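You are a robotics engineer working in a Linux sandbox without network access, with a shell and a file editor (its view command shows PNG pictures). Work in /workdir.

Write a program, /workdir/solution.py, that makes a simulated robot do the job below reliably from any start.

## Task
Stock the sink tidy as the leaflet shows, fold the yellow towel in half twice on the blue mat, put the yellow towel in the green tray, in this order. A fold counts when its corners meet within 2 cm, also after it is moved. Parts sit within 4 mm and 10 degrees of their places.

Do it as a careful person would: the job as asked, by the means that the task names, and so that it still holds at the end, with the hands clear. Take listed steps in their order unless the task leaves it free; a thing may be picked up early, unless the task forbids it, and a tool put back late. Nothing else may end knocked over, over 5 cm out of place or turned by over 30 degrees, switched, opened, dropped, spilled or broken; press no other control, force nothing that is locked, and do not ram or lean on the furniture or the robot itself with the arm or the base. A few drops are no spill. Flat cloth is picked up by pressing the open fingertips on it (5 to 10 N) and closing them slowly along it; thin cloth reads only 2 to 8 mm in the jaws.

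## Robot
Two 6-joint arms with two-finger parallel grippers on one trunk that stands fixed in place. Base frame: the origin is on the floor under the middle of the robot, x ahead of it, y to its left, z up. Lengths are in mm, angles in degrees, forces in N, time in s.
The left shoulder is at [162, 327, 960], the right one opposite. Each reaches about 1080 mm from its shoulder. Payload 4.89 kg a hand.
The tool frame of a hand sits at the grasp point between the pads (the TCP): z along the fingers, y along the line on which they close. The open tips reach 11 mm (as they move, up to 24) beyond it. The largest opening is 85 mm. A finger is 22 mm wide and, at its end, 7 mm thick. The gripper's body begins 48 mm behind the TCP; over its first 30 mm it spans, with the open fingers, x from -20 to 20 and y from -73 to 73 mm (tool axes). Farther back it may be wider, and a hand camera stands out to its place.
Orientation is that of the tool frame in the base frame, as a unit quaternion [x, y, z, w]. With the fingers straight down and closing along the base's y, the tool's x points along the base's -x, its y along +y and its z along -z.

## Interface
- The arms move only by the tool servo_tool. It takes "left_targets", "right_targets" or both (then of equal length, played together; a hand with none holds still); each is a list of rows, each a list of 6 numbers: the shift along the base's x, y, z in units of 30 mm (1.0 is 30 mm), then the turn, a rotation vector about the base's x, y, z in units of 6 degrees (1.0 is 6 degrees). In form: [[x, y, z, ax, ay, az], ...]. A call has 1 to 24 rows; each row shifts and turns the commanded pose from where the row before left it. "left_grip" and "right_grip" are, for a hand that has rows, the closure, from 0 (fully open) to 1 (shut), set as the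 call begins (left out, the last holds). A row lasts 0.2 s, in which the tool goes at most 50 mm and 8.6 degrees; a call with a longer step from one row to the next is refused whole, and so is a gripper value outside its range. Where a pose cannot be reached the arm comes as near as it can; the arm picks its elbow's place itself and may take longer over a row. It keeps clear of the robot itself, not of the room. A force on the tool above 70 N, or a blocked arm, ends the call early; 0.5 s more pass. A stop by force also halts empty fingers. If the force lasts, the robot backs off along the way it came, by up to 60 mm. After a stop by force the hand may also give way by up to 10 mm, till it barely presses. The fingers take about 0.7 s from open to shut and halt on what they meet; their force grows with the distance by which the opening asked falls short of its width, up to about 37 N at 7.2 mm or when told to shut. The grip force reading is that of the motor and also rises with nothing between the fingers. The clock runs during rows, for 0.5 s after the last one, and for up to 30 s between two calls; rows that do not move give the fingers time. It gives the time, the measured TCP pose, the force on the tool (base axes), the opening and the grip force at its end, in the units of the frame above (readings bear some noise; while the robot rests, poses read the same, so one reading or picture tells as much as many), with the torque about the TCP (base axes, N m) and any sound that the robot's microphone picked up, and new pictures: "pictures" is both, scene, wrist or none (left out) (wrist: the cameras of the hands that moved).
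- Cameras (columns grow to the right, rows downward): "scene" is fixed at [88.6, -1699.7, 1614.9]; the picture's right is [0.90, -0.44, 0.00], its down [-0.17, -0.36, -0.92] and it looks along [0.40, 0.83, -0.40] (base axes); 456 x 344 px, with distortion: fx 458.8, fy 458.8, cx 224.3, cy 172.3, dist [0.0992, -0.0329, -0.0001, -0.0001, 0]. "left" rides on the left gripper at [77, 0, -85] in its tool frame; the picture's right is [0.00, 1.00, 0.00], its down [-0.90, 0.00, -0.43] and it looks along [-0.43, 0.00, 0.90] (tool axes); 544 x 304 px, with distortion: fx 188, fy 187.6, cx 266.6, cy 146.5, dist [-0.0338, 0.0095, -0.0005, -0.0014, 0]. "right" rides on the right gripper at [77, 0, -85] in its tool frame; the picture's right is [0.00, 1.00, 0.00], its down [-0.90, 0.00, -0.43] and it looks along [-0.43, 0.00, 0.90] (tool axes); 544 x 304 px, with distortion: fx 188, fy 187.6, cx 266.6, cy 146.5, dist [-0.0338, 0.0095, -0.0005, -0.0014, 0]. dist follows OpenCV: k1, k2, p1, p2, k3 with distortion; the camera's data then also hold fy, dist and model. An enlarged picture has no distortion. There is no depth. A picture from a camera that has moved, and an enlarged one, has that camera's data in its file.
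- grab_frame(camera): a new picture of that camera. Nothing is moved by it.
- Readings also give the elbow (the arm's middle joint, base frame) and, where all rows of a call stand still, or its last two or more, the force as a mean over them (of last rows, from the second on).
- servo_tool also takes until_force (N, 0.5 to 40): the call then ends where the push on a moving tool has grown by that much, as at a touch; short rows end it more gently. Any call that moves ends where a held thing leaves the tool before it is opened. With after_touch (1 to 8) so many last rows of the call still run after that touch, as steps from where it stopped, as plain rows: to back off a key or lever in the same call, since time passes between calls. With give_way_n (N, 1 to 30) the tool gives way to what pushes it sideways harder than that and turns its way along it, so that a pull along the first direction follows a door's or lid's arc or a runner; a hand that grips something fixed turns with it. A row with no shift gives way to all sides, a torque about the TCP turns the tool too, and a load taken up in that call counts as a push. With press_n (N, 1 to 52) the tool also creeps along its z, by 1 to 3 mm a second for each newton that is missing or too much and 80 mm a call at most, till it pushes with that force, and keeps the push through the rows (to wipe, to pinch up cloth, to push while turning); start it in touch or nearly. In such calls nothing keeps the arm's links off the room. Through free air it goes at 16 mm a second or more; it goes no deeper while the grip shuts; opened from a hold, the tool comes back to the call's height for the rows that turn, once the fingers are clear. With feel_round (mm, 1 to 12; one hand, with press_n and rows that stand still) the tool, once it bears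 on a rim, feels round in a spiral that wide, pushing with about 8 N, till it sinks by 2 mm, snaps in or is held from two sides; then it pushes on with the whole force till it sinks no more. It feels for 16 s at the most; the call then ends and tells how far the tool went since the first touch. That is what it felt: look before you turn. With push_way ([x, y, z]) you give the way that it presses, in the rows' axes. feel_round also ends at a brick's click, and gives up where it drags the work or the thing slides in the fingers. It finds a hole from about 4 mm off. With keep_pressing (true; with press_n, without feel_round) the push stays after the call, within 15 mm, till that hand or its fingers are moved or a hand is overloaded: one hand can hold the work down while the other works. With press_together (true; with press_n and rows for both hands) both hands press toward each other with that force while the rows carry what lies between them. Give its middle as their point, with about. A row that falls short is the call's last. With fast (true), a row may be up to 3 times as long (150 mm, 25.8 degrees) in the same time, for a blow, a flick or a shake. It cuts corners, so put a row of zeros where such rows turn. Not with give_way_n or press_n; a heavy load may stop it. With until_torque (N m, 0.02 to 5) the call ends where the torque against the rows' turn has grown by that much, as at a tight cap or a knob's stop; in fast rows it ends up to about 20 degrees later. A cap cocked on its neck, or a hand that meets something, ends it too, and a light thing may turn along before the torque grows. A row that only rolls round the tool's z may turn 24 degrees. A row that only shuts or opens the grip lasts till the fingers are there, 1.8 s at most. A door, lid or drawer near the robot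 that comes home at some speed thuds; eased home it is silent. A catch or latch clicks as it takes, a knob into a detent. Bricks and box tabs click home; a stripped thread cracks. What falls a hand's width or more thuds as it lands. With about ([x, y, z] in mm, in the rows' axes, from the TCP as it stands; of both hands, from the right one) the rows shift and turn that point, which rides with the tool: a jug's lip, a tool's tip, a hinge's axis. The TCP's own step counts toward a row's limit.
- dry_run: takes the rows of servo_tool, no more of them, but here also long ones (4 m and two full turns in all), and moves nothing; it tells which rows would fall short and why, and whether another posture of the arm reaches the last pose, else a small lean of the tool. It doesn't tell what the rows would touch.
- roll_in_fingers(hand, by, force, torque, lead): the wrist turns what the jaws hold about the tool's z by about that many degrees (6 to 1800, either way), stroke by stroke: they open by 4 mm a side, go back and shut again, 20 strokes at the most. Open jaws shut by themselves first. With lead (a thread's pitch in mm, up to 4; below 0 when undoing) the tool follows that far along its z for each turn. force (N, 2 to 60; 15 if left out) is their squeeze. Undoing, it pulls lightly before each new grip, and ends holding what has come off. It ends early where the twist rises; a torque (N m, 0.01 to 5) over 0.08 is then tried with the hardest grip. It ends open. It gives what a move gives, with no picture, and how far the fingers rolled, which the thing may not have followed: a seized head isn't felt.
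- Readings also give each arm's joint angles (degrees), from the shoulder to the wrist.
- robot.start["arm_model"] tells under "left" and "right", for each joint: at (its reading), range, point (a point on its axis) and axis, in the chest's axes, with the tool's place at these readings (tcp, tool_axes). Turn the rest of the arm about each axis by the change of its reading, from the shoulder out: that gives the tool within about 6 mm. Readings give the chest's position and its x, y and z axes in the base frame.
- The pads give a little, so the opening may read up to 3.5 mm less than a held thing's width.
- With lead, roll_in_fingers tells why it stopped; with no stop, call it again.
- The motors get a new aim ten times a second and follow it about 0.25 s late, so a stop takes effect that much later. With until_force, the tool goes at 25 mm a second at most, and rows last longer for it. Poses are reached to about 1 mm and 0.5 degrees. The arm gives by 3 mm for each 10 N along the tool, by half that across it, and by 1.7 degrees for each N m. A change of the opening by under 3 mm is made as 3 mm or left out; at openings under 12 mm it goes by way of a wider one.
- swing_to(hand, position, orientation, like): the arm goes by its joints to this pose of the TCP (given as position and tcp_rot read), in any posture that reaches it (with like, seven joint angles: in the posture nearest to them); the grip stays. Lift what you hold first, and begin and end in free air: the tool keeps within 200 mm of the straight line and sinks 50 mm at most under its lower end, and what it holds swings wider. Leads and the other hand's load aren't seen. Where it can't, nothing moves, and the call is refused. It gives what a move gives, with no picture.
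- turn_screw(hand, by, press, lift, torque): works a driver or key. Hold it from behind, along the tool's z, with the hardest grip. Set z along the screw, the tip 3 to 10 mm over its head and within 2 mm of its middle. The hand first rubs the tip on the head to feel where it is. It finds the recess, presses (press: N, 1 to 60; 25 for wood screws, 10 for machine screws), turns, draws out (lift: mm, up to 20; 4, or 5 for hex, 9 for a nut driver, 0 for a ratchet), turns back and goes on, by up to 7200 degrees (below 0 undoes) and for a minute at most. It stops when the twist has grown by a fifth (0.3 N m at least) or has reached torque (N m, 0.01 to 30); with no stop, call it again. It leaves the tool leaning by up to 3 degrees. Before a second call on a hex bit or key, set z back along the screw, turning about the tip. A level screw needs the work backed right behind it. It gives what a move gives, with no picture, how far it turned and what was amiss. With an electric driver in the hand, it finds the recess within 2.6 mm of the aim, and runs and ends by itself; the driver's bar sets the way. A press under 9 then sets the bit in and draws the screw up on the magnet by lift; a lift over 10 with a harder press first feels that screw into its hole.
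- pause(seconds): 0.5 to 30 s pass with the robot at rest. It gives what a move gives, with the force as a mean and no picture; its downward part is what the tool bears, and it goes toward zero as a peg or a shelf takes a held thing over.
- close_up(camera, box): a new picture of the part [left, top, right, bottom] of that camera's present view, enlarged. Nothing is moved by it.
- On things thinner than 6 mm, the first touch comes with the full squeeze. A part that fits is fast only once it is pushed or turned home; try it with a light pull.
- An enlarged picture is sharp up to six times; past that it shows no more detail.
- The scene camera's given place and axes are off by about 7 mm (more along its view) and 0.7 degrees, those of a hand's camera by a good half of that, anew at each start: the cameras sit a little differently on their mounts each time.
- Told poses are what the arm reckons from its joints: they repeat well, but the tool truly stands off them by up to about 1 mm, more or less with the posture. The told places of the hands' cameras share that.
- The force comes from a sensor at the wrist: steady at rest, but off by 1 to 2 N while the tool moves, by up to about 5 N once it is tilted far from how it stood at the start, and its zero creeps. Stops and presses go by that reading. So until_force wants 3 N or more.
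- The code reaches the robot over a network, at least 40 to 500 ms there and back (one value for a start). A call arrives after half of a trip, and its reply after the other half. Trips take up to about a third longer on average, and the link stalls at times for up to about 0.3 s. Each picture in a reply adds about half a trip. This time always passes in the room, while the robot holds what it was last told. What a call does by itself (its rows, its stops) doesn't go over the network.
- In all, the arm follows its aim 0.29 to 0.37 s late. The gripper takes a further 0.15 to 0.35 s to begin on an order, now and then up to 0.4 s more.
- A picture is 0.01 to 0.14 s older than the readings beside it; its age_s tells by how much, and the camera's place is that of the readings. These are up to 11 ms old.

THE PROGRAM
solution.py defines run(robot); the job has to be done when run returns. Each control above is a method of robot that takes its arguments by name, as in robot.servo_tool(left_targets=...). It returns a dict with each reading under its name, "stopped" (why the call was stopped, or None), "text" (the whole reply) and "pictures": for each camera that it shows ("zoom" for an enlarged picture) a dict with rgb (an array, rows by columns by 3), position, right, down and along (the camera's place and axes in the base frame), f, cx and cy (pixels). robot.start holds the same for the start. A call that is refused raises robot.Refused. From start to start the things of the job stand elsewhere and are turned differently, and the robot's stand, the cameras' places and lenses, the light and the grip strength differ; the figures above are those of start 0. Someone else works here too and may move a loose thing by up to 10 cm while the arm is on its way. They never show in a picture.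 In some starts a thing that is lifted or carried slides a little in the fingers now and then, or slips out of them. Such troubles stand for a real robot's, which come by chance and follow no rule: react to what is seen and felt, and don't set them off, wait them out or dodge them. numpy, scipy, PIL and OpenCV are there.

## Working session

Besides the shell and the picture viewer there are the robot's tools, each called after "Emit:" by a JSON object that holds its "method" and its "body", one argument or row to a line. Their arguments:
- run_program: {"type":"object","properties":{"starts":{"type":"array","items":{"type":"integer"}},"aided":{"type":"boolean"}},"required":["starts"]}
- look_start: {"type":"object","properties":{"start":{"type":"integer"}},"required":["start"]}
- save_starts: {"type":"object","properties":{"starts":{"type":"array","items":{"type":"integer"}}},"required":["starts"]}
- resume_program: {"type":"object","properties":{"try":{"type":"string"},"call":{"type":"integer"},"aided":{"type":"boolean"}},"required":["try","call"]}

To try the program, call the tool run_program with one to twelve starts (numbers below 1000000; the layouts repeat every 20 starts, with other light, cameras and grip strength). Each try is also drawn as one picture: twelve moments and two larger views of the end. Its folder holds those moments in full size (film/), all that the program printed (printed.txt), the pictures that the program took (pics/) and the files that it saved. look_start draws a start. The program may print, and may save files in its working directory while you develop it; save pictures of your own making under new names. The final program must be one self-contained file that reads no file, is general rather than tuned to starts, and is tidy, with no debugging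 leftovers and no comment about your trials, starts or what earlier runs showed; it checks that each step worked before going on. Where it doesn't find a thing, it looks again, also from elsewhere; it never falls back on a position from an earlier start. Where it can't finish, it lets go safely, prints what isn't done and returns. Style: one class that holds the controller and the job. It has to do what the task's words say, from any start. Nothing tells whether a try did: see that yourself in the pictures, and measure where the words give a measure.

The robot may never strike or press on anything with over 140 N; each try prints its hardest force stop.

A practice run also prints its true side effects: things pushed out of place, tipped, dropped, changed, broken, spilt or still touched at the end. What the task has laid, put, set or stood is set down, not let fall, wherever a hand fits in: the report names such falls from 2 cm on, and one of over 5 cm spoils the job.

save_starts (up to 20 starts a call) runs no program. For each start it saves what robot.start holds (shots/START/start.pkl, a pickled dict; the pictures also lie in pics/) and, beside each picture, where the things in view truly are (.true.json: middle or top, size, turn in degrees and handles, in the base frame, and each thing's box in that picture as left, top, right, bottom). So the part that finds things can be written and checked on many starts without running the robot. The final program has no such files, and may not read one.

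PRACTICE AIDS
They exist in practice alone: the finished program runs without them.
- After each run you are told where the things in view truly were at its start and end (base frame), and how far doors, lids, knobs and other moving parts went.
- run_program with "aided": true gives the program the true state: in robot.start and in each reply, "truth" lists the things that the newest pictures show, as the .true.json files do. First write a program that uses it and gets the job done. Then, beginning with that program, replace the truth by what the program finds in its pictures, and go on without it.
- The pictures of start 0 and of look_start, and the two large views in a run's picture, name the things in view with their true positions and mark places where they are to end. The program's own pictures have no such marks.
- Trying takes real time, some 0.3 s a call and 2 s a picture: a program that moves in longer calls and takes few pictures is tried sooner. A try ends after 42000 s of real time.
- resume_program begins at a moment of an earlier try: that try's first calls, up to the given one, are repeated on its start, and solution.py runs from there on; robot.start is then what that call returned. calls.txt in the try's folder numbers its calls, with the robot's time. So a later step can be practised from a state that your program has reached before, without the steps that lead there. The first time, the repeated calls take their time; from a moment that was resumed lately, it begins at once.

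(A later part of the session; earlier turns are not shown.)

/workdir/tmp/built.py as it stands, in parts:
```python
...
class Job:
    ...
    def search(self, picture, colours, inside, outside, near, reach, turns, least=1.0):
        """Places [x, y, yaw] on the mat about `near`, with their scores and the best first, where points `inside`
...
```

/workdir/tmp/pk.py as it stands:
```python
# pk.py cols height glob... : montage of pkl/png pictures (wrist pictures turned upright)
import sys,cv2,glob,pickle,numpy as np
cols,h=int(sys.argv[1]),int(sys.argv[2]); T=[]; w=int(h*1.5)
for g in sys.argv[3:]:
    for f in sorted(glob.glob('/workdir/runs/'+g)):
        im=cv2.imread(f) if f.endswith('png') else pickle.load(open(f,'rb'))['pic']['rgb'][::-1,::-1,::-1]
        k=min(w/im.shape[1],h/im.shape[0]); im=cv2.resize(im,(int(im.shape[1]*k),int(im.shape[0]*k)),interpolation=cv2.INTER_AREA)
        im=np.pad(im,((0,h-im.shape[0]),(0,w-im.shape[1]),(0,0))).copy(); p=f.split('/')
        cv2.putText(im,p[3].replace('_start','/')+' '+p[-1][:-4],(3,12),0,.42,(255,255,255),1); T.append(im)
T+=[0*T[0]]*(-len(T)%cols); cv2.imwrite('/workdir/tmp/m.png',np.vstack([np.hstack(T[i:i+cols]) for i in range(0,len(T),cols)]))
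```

```bash
cd /workdir; python3 tmp/pk.py 4 260 '067_start395/04[12]*' '067_start417/040*' '067_start417/04[34]*' '067_start416/041*' '067_start416/04[48]*' '067_start402/04[345]*'  '067_start402/055*'; awk '/QUAD flatten/,/QUAD jut_out/' runs/067_start402/log.txt | grep -v -E "press|travel|pic" | cut -c1-200
```

```text
QUAD flatten [[261, 123, 11], [245, -168, 2], [53, 142, 11], [-3, -138, 7]]
END take_edge l ([260, 125], 11) [(3, [-12, -11, 13])]
END take_edge r ([246, -168], 2) [(2, [2, -2, 0])]
  mv pinch 353.5 {'l': [862, 28, 759, 87, -1, 0], 'r': [850, -230, 759, -93, -1, 0]} [('l', [50, 22]), ('r', [71, 103])] ap 50 err [0.6, 0.4] gap [41.9, 41.9] 
  mv pinch 355.0 {'l': [862, 28, 741, 87, -1, 0], 'r': [850, -230, 741, -93, -1, 0]} [('l', [45, 27]), ('r', [55, 105])] ap 49 err [0.2, 0.4] gap [41.9, 41.9] 
  mv pinch 366.1 {'l': [845, 28, 745, 87, -5, 0], 'r': [833, -229, 745, -93, -6, 1]} [('l', [49, 27]), ('r', [52, 105])] ap 50 err [3.9, 3.8] gap [2.4, 2.4] 
PINCH (1, 42) {'l': ([226, 108, 0], [87, -5, 0], 2.4), 'r': ([213, -149, 0], [-93, -5, 1], 2.4)} t 366.1 call 179
  mv follow 368.2 {'l': [840, 28, 790, 87, -5, 0], 'r': [828, -229, 790, -93, -5, 1]} [('l', [48, 27]), ('r', [52, 105])] ap 51 err [3.3, 2.1] gap [2.4, 2.4] 
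LANE [759, -132]
  mv follow 373.1 {'l': [505, -19, 1120, 100, 0, 0], 'r': [550, -273, 1120, -80, 0, 1]} [('l', [61, 25]), ('r', [79, 105])] ap 49 err [0.8, 0.9] gap [2.4, 2.4] 
  mv follow 380.5 {'l': [947, 60, 785, 100, 16, 7], 'r': [993, -194, 785, -80, 12, 3]} [('l', [10, 18]), ('r', [26, 18])] ap 46 err [1.2, 1.4] gap [2.4, 2.4] 
  mv follow 384.9 {'l': [687, 14, 817, 100, 0, 0], 'r': [733, -241, 817, -80, 0, 1]} [('l', [10, 19]), ('r', [26, 18])] ap 46 err [0.2, 1.4] gap [2.4, 2.4] 
TAIL {'r': [6, -140], 'l': [-48, 145]} 4.3 ahead [7, 3] [[-44, 147, -3], [10, -142, 8]]
  mv follow 387.9 {'l': [643, 10, 795, 101, 0, 0], 'r': [696, -243, 795, -79, 0, 1]} [('l', [110, 149]), ('r', [55, 220])] ap 52 err [0.4, 0.7] gap [2.4, 2.4] 
  mv follow 390.2 {'l': [603, 2, 753, 101, 0, 0], 'r': [656, -251, 753, -79, 0, 1]} [('l', [68, 143]), ('r', [37, 263])] ap 51 err [0.5, 0.3] gap [2.4, 2.4] 
  jaws 28 [(28.5, 0.1), (28.5, 0.1)]
  mv follow 395.2 {'l': [564, -5, 830, 101, 0, 0], 'r': [616, -258, 830, -79, 0, 1]} [('l', [68, 137]), ('r', [35, 279])] ap 52 err [0.3, 0.7] gap [28.5, 28.5] 
   mount right [-1.2, 4.2, 0.7, 0.5] 0.49 0.46
SHEET find_quad [[-49, 147, -6], [-6, -142, 9], [47, -138, 3], [4, 140, 21]] 0.5 d12,d03 53 60 spread 301 t 401.7 call 194
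QUAD jut_out [[152, 179, 2], [193, -116, 2], [-47, 149, 2], [-5, -148, 11]]
```

View /workdir/tmp/m.png

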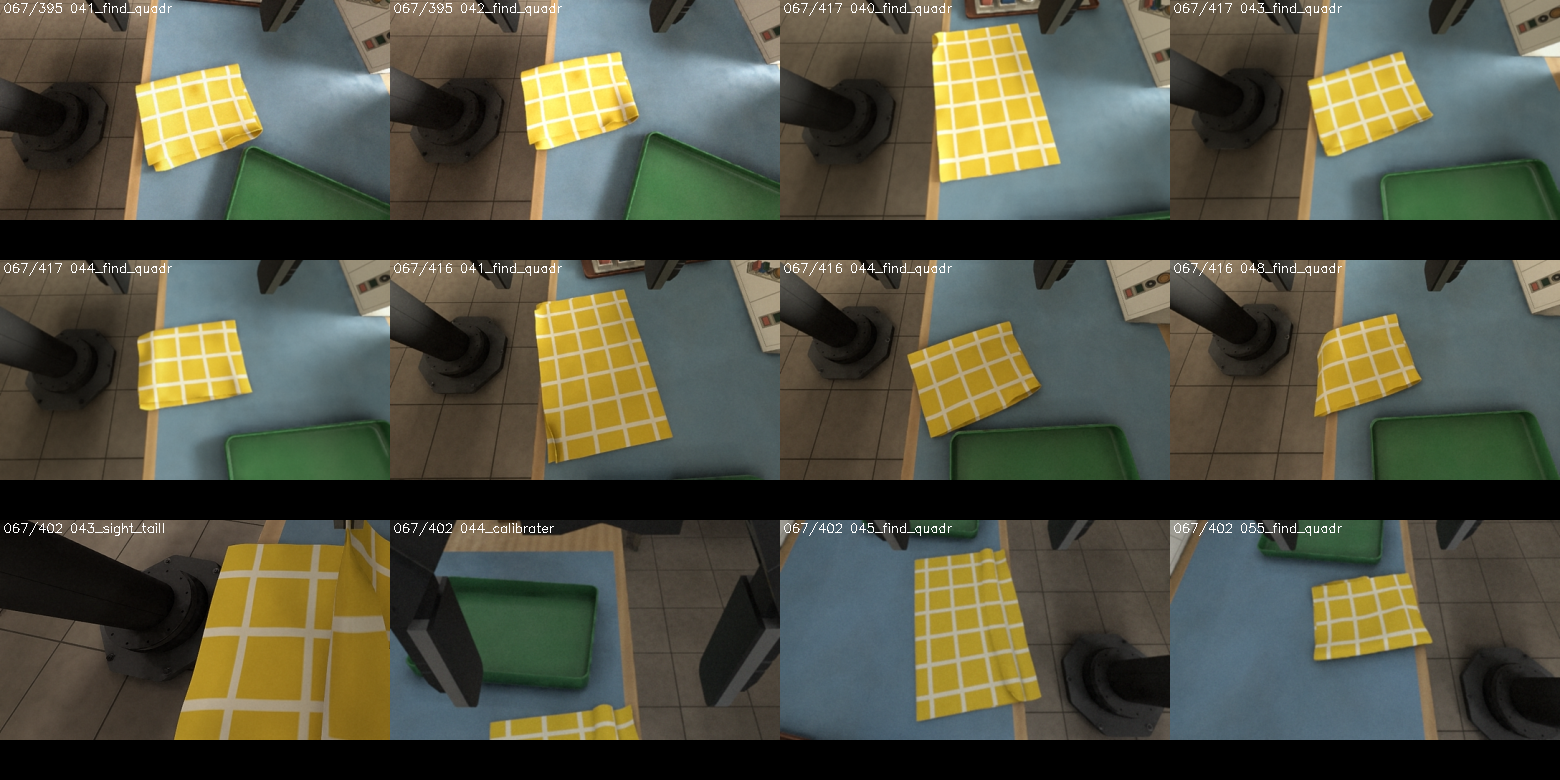

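```bash
cd /workdir; cat > tmp/sv.py <<'E'
import sys,re,ast,glob,numpy as np
for run in sys.argv[1:]:
  for f in sorted(glob.glob(f'runs/{run}*/log.txt')):
    L=open(f).read().split('\n'); print(f[5:-8]); H=None; n=0
    for i,l in enumerate(L):
        if l.startswith('QUAD jut_out'):
            q=np.array(ast.literal_eval(l[13:])); sh=[x for x in L[i-3:i] if x.startswith('SHEET')]
            if not sh: continue
            c=np.array(ast.literal_eval(re.search(r'\[\[.*?\]\]',sh[-1]).group(0))); half=q[0,1]-q[1,1]>220
            e=q[0,:2]-q[1,:2]; sl=round(np.degrees(np.arctan2(-e[0],e[1])))
            if half: H=c,q; print('  H slant',sl,'c2-c1',(c[2]-c[1]).tolist(),'c3-c0',(c[3]-c[0]).tolist(),'c0',c[0].tolist()); continue
            if n<3: print('  Q slant',sl,'back',q[1].tolist(),'c1',c[1].tolist(),'c2,3,0',[(c[k]-c[1]).tolist() for k in (2,3,0)],*(('drag',(c[1]-H[0][1])[:2].tolist(),(q[1]-H[1][1])[:2].tolist()) if H else ()))
            H=None; n+=1
E
python3 tmp/sv.py 067; python3 tmp/sv.py 066 | grep drag | sed 's/.*slant/slant/; s/back.*drag/drag/' | tr '\n' ';'
```

```text
067_start385
  H slant 10 c2-c1 [4, 1, 16] c3-c0 [7, -15, 4] c0 [-45, 142, -3]
  Q slant 16 back [214, -115, 9] c1 [17, -169, 0] c2,3,0 [[-2, -2, 2], [8, 5, 17], [4, 0, 22]] drag [10, -21] [8, -1]
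  Q slant 14 back [166, -113, 7] c1 [-29, -159, -4] c2,3,0 [[-2, -2, 1], [3, 0, 15], [-2, -2, 18]]
  Q slant 12 back [160, -116, 8] c1 [-31, -156, -12] c2,3,0 [[-2, -2, 0], [-3, -1, 16], [-8, -3, 17]]
067_start386
  H slant 12 c2-c1 [-1, -3, 6] c3-c0 [-1, -12, 4] c0 [-45, 149, -13]
  Q slant 12 back [208, -113, 4] c1 [11, -150, 1] c2,3,0 [[-2, -4, 2], [2, 0, 9], [0, 0, 11]] drag [0, -10] [2, -11]
  Q slant 6 back [162, -120, 5] c1 [-34, -135, -7] c2,3,0 [[-3, -4, 1], [-2, -2, 7], [-4, 0, 7]]
067_start389
  H slant 10 c2-c1 [-2, -2, 2] c3-c0 [-1, -10, 5] c0 [-45, 146, -8]
  Q slant 9 back [212, -104, 2] c1 [10, -143, 1] c2,3,0 [[-2, -1, 2], [-4, 4, 9], [-5, 6, 10]] drag [3, 2] [4, 1]
  Q slant -3 back [165, -129, 7] c1 [-33, -128, 0] c2,3,0 [[-2, -2, 2], [-3, 4, 10], [-4, 6, 11]]
067_start395
  H slant 11 c2-c1 [0, -3, 2] c3-c0 [1, -12, 3] c0 [-45, 146, -7]
  Q slant 15 back [218, -117, 11] c1 [22, -159, 0] c2,3,0 [[-2, -3, 1], [6, -10, 17], [-7, -3, 12]] drag [14, -13] [7, -5]
  Q slant 12 back [173, -114, 11] c1 [-21, -150, 0] c2,3,0 [[-2, -3, 1], [6, -10, 17], [-7, -3, 12]]
  Q slant 13 back [173, -114, 10] c1 [-21, -150, 0] c2,3,0 [[-2, -3, 1], [6, -10, 17], [-7, -3, 12]]
067_start402
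  H slant 8 c2-c1 [53, 4, -6] c3-c0 [53, -7, 27] c0 [-49, 147, -6]
  H slant 8 c2-c1 [53, 4, -6] c3-c0 [55, -3, 30] c0 [-47, 145, -10]
  H slant 8 c2-c1 [53, 4, -6] c3-c0 [54, -2, 32] c0 [-46, 144, -12]
  Q slant 9 back [198, -125, 5] c1 [-4, -145, 2] c2,3,0 [[59, 6, 1], [77, 69, 0], [2, -6, 4]] drag [2, -3] [6, -9]
  Q slant 0 back [164, -137, 5] c1 [-37, -128, -2] c2,3,0 [[59, -2, 5], [85, 57, 4], [0, -5, 2]]
  Q slant 0 back [164, -136, 4] c1 [-36, -126, -3] c2,3,0 [[60, -4, 7], [84, 55, 5], [-1, -2, 1]]
067_start404
067_start410
  H slant 11 c2-c1 [2, -4, 11] c3-c0 [2, -17, 2] c0 [-46, 147, -5]
  Q slant 11 back [212, -121, 6] c1 [11, -148, 0] c2,3,0 [[-2, -5, 2], [4, -9, 7], [0, -9, 8]] drag [4, -4] [4, -12]
  Q slant -2 back [160, -142, 6] c1 [-38, -127, -5] c2,3,0 [[-3, -4, 1], [0, -9, 10], [-4, -8, 10]]
067_start412
  H slant 12 c2-c1 [4, -2, 12] c3-c0 [1, -12, 2] c0 [-48, 149, -9]
  Q slant 12 back [213, -105, 5] c1 [13, -146, 0] c2,3,0 [[-1, -2, 2], [8, -5, 9], [6, -5, 11]] drag [5, -4] [3, -1]
  Q slant 2 back [170, -130, 7] c1 [-34, -132, 0] c2,3,0 [[-2, -2, 1], [7, -6, 9], [5, -6, 11]]
  Q slant 1 back [165, -131, 6] c1 [-37, -130, -4] c2,3,0 [[-2, -3, 1], [5, -7, 11], [3, -7, 13]]
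067_start414
  H slant 10 c2-c1 [-5, -3, 6] c3-c0 [-1, -14, 0] c0 [-46, 151, -9]
  Q slant 10 back [205, -119, 3] c1 [8, -146, 0] c2,3,0 [[-4, -4, 2], [-3, -4, 8], [-3, -6, 10]] drag [5, -5] [5, -8]
  Q slant -1 back [161, -138, 4] c1 [-34, -129, -3] c2,3,0 [[-5, -3, 0], [-5, -3, 8], [-5, -5, 10]]
067_start416
  H slant 11 c2-c1 [16, 3, 17] c3-c0 [2, -17, 2] c0 [-44, 146, -6]
  Q slant 21 back [217, -109, 9] c1 [24, -176, 0] c2,3,0 [[0, -3, 2], [4, -3, 12], [3, -5, 15]] drag [16, -31] [8, 2]
  Q slant 20 back [170, -106, 9] c1 [-20, -171, 0] c2,3,0 [[-1, -3, 1], [2, -4, 10], [0, -6, 13]]
  Q slant 19 back [165, -110, 8] c1 [-26, -169, -3] c2,3,0 [[-1, -3, 1], [0, -4, 11], [-2, -6, 13]]
067_start417
  H slant 9 c2-c1 [-2, 1, 4] c3-c0 [10, -14, 25] c0 [-39, 173, -1]
  Q slant 19 back [219, -84, 2] c1 [23, -151, 0] c2,3,0 [[-2, 2, 1], [4, 1, 12], [-1, 7, 10]] drag [16, -32] [9, 7]
  Q slant 8 back [173, -110, 4] c1 [-29, -136, -3] c2,3,0 [[-1, 1, 1], [1, 1, 14], [-1, 7, 10]]
  Q slant 7 back [171, -113, 3] c1 [-30, -136, -5] c2,3,0 [[-2, 2, 0], [-1, 1, 14], [-2, 7, 11]]
067_start418
  H slant 9 c2-c1 [-2, -3, 11] c3-c0 [0, -13, 4] c0 [-43, 150, -8]
  Q slant 10 back [204, -118, 4] c1 [7, -148, 0] c2,3,0 [[-3, -4, 2], [1, -3, 8], [-1, -2, 10]] drag [4, -6] [1, -8]
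  Q slant 1 back [167, -135, 2] c1 [-31, -133, 0] c2,3,0 [[-4, -3, 1], [0, -3, 8], [-2, -2, 9]]
slant 12 drag [4, -5] [4, -10];slant 10 drag [3, -4] [4, -8];slant 7 drag [2, -4] [-5, -8];slant 11 drag [0, -1] [3, -8];slant 11 drag [5, -6] [4, -11];slant 11 drag [4, 0] [4, -5];slant 12 drag [5, -4] [4, -1];slant 10 drag [0, -1] [5, -8];slant 11 drag [5, -6] [4, -1];slant 13 drag [5, -6] [3, -4];slant 11 drag [3, -5] [7, -11];
```

```bash
cd /workdir; grep -E "part |tidy|socket|SEATED|TOOK|lying|!|FAIL|LAYOFF|LANE|TAUT|PINCH" runs/067_start404/log.txt | cut -c1-170 | awk '/stopper/{f=1} f' | head -90; tail -12 runs/067_start404/log.txt | cut -c1-250
```

```text
   part stopper [0.6, -0.1, -0.1] merit 1.83
   part block [0.8, 0.3, 0.1] merit 1.44
   part soap [0.4, 0.1, -0.6] merit 1.85
   part bottle [0.8, 0.1, -0.1] merit 1.23
TOOK bottle (0, 12) 42.0 25.8
   socket bottle [-1.0, 0.0, -0.1] 0.55
   ! 39.5 stopped in row 9 (left hand): the force on the tool changed by as much []
   part bottle [0.1, 0.0, -0.1] merit 1.1
SEATED bottle True [-1.6, -0.9] [751.0, 879.0] 0 t 42.4
   part brush [0.1, -0.0, -0.1] merit 1.49
TOOK brush (0, 0) 49.2 41.6
   socket brush [-1.1, 0.2, -0.2] 0.46
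   ! 60.1 stopped in row 9 (left hand): the force on the tool changed by as much []
   part brush [-4.8, 2.2, -0.2] merit 1.46
SEATED brush True [-0.3, -0.8] [751.0, 813.0] 0 t 62.8
   part stopper [-50.8, 8.5, -1.2] merit -0.08
   tidy [-0.6, 0.0, -0.2] score 0.38
   part stopper [-0.9, 0.3, -1.2] merit 1.67
   part block [1.1, 0.5, 0.6] merit 1.36
   part soap [0.7, -0.1, -0.8] merit 1.87
   lying stopper [-7.7, -0.4, -88.2] [855, 129, 274] merit 1.31 tilt 0 [744.0, 776.0]
   part stopper [-0.5, 0.8, -1.2] merit 1.58
TOOK stopper (0, 0) 14.0 27.1
   socket stopper [-1.1, 0.4, -0.2] 0.48
   part stopper [-0.3, 1.1, -1.2] merit 1.55
SEATED stopper True [-0.9, -0.8] [751.0, 783.0] 0 t 95.0
   part block [1.8, 0.5, -0.1] merit 1.26
TOOK block (0, 0) 37.5 6.1
   socket block [-1.0, 0.5, -0.0] 0.42
   ! 111.4 stopped in row 9 (left hand): the force on the tool changed by as much []
   part block [-0.3, 0.3, 0.1] merit 1.85
SEATED block True [-0.0, -0.9] [751.0, 793.0] 0 t 114.1
   part soap [0.9, 0.3, -0.3] merit 1.31
TOOK soap (0, 0) 48.0 41.9
   socket soap [-1.1, 0.4, -0.4] 0.33
   ! 128.2 stopped in row 2 (left hand): the force on the tool changed by as much []
   ! 130.4 stopped in row 1 (left hand): the force on the tool changed by as much []
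   ! 132.8 stopped in row 2 (left hand): the force on the tool changed by as much []
   ! 135.2 stopped in row 2 (left hand): the force on the tool changed by as much []
   ! 137.5 stopped in row 1 (left hand): the force on the tool changed by as much []
   ! 139.8 stopped in row 2 (left hand): the force on the tool changed by as much []
   ! 142.1 stopped in row 1 (left hand): the force on the tool changed by as much []
   ! 144.4 stopped in row 2 (left hand): the force on the tool changed by as much []
   ! 146.8 stopped in row 2 (left hand): the force on the tool changed by as much []
   ! 149.1 stopped in row 2 (left hand): the force on the tool changed by as much []
   ! 151.4 stopped in row 2 (left hand): the force on the tool changed by as much []
   ! 153.7 stopped in row 2 (left hand): the force on the tool changed by as much []
   ! 156.2 stopped in row 2 (left hand): the force on the tool changed by as much []
   ! 158.5 stopped in row 2 (left hand): the force on the tool changed by as much []
   ! 160.8 stopped in row 2 (left hand): the force on the tool changed by as much []
   ! 163.9 stopped in row 2 (left hand): the force on the tool changed by as much []
   ! 167.1 stopped in row 2 (left hand): the force on the tool changed by as much []
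   ! 169.4 stopped in row 2 (left hand): the force on the tool changed by as much []
   ! 171.7 stopped in row 2 (left hand): the force on the tool changed by as much []
   ! 176.1 stopped in row 2 (left hand): the force on the tool changed by as much []
   tidy [-0.0, 0.6, 0.6] score 0.35
   part soap [1.6, -3.3, -1.6] merit 1.81
   lying soap [-6.4, -3.5, 0.3] [666, 141, 0] merit 1.76 tilt 0 [751.0, 791.0]
   part soap [7.6, -4.0, -0.1] merit 1.4
TOOK soap (0, 0) 48.0 42.1
   socket soap [-3.7, 0.6, -0.4] 0.36
   ! 199.0 stopped in row 7 (left hand): the force on the tool changed by as much []
   part soap [3.6, -0.2, -0.3] merit 1.66
SEATED soap False [4.0, -1.0] [754.0, 794.0] 61 t 201.5
   ! 211.1 stopped in row 2 (left hand): the force on the tool changed by as much []
   tidy [0.2, 0.5, 0.1] score 0.34
   part soap [7.1, -0.5, 2.0] merit 1.63
   lying soap [-0.6, 0.5, 1.4] [682, 144, -5] merit 1.93 tilt 90 [765.0, 789.0]
 pic 034_take_lyingl call 153
   lying soap [11.7, -6.0, -0.1] [695, 138, -6] merit 1.46 tilt 90 [765.0, 789.0]
   ! 232.5 stopped in row 14 (left hand): the force on the tool changed by as muc []
  mv take_lying 237.9 {'l': [701, 137, 819, -6, 0, 0]} [('l', [3, 217])] ap 413 err [2.5] gap [48.0, 85.2] 
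 pic 035_take_lyingl call 166
   lying soap [-3.3, -0.0, 1.6] [696, -77, 170] merit 1.09 tilt 90 [740.0, 764.0]
  mv take_lying 267.3 {'l': [691, -76, 820, -10, 44, -8]} [('l', [17, 256])] ap 310 err [0.9] gap [48.0, 85.2] 
   ! 278.3 stopped in row 7 (left hand): the force on the tool changed by as much []
   part soap [1.2, -0.3, -5.6] merit 0.98
   part soap [1.5, -2.1, 0.4] merit 1.01
TOOK soap (-180, 0) 48.0 41.9
   socket soap [-0.7, 5.3, -0.9] 0.23
   ! 306.4 stopped in row 8 (left hand): the force on the tool changed by as much []
   tidy [-0.5, 0.9, 0.1] score 0.35
   part soap [1.2, 2.4, 0.3] merit 1.39
   lying soap [8.1, -5.9, 4.2] [696, -86, 173] merit 0.84 tilt 0 [740.0, 780.0]
   part soap [-2.1, -0.5, 0.3] merit 1.12
TOOK soap (0, 0) 48.0 41.6
   socket soap [-4.7, 1.2, -0.4] 0.34
   ! 339.3 stopped in row 4 (left hand): the force on the tool changed by as much []
   ! 342.6 stopped in row 4 (left hand): the force on the tool changed by as much []
   ! 345.9 stopped in row 4 (left hand): the force on the tool changed by as much []
    ~~~~~~~~~~^^^^^^^^^^^^^^^^^^^^^^^^^^^^^^^^^^^^^^^^^^^^^^^^^^
  File "/workdir/dev6.py", line 38, in glide
    super().glide(poses,way,path,**k); who=sys._getframe(1).f_code.co_name
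    ~~~~~~~~~~~~~^^^^^^^^^^^^^^^^^^^^
  File "/workdir/src/cloth.py", line 251, in glide
    self.must(self.follow([{hand: (q + [*way * ahead, up, 0, 0, 0], None) for hand, q in poses.items()} for ahead, up in path], **options))
    ~~~~~~~~~^^^^^^^^^^^^^^^^^^^^^^^^^^^^^^^^^^^^^^^^^^^^^^^^^^^^^^^^^^^^^^^^^^^^^^^^^^^^^^^^^^^^^^^^^^^^^^^^^^^^^^^^^^^^^^^^^^^^^^^^^^^^^^
  File "/workdir/src/motion.py", line 238, in must
    raise Trouble("a move ended early: " + stopped)
motion.Trouble: a move ended early: fell short

PEEK end [[270, 139, 396], [274, -146, 413], [258, -121, 30], [288, 160, 62]] 0.09
```

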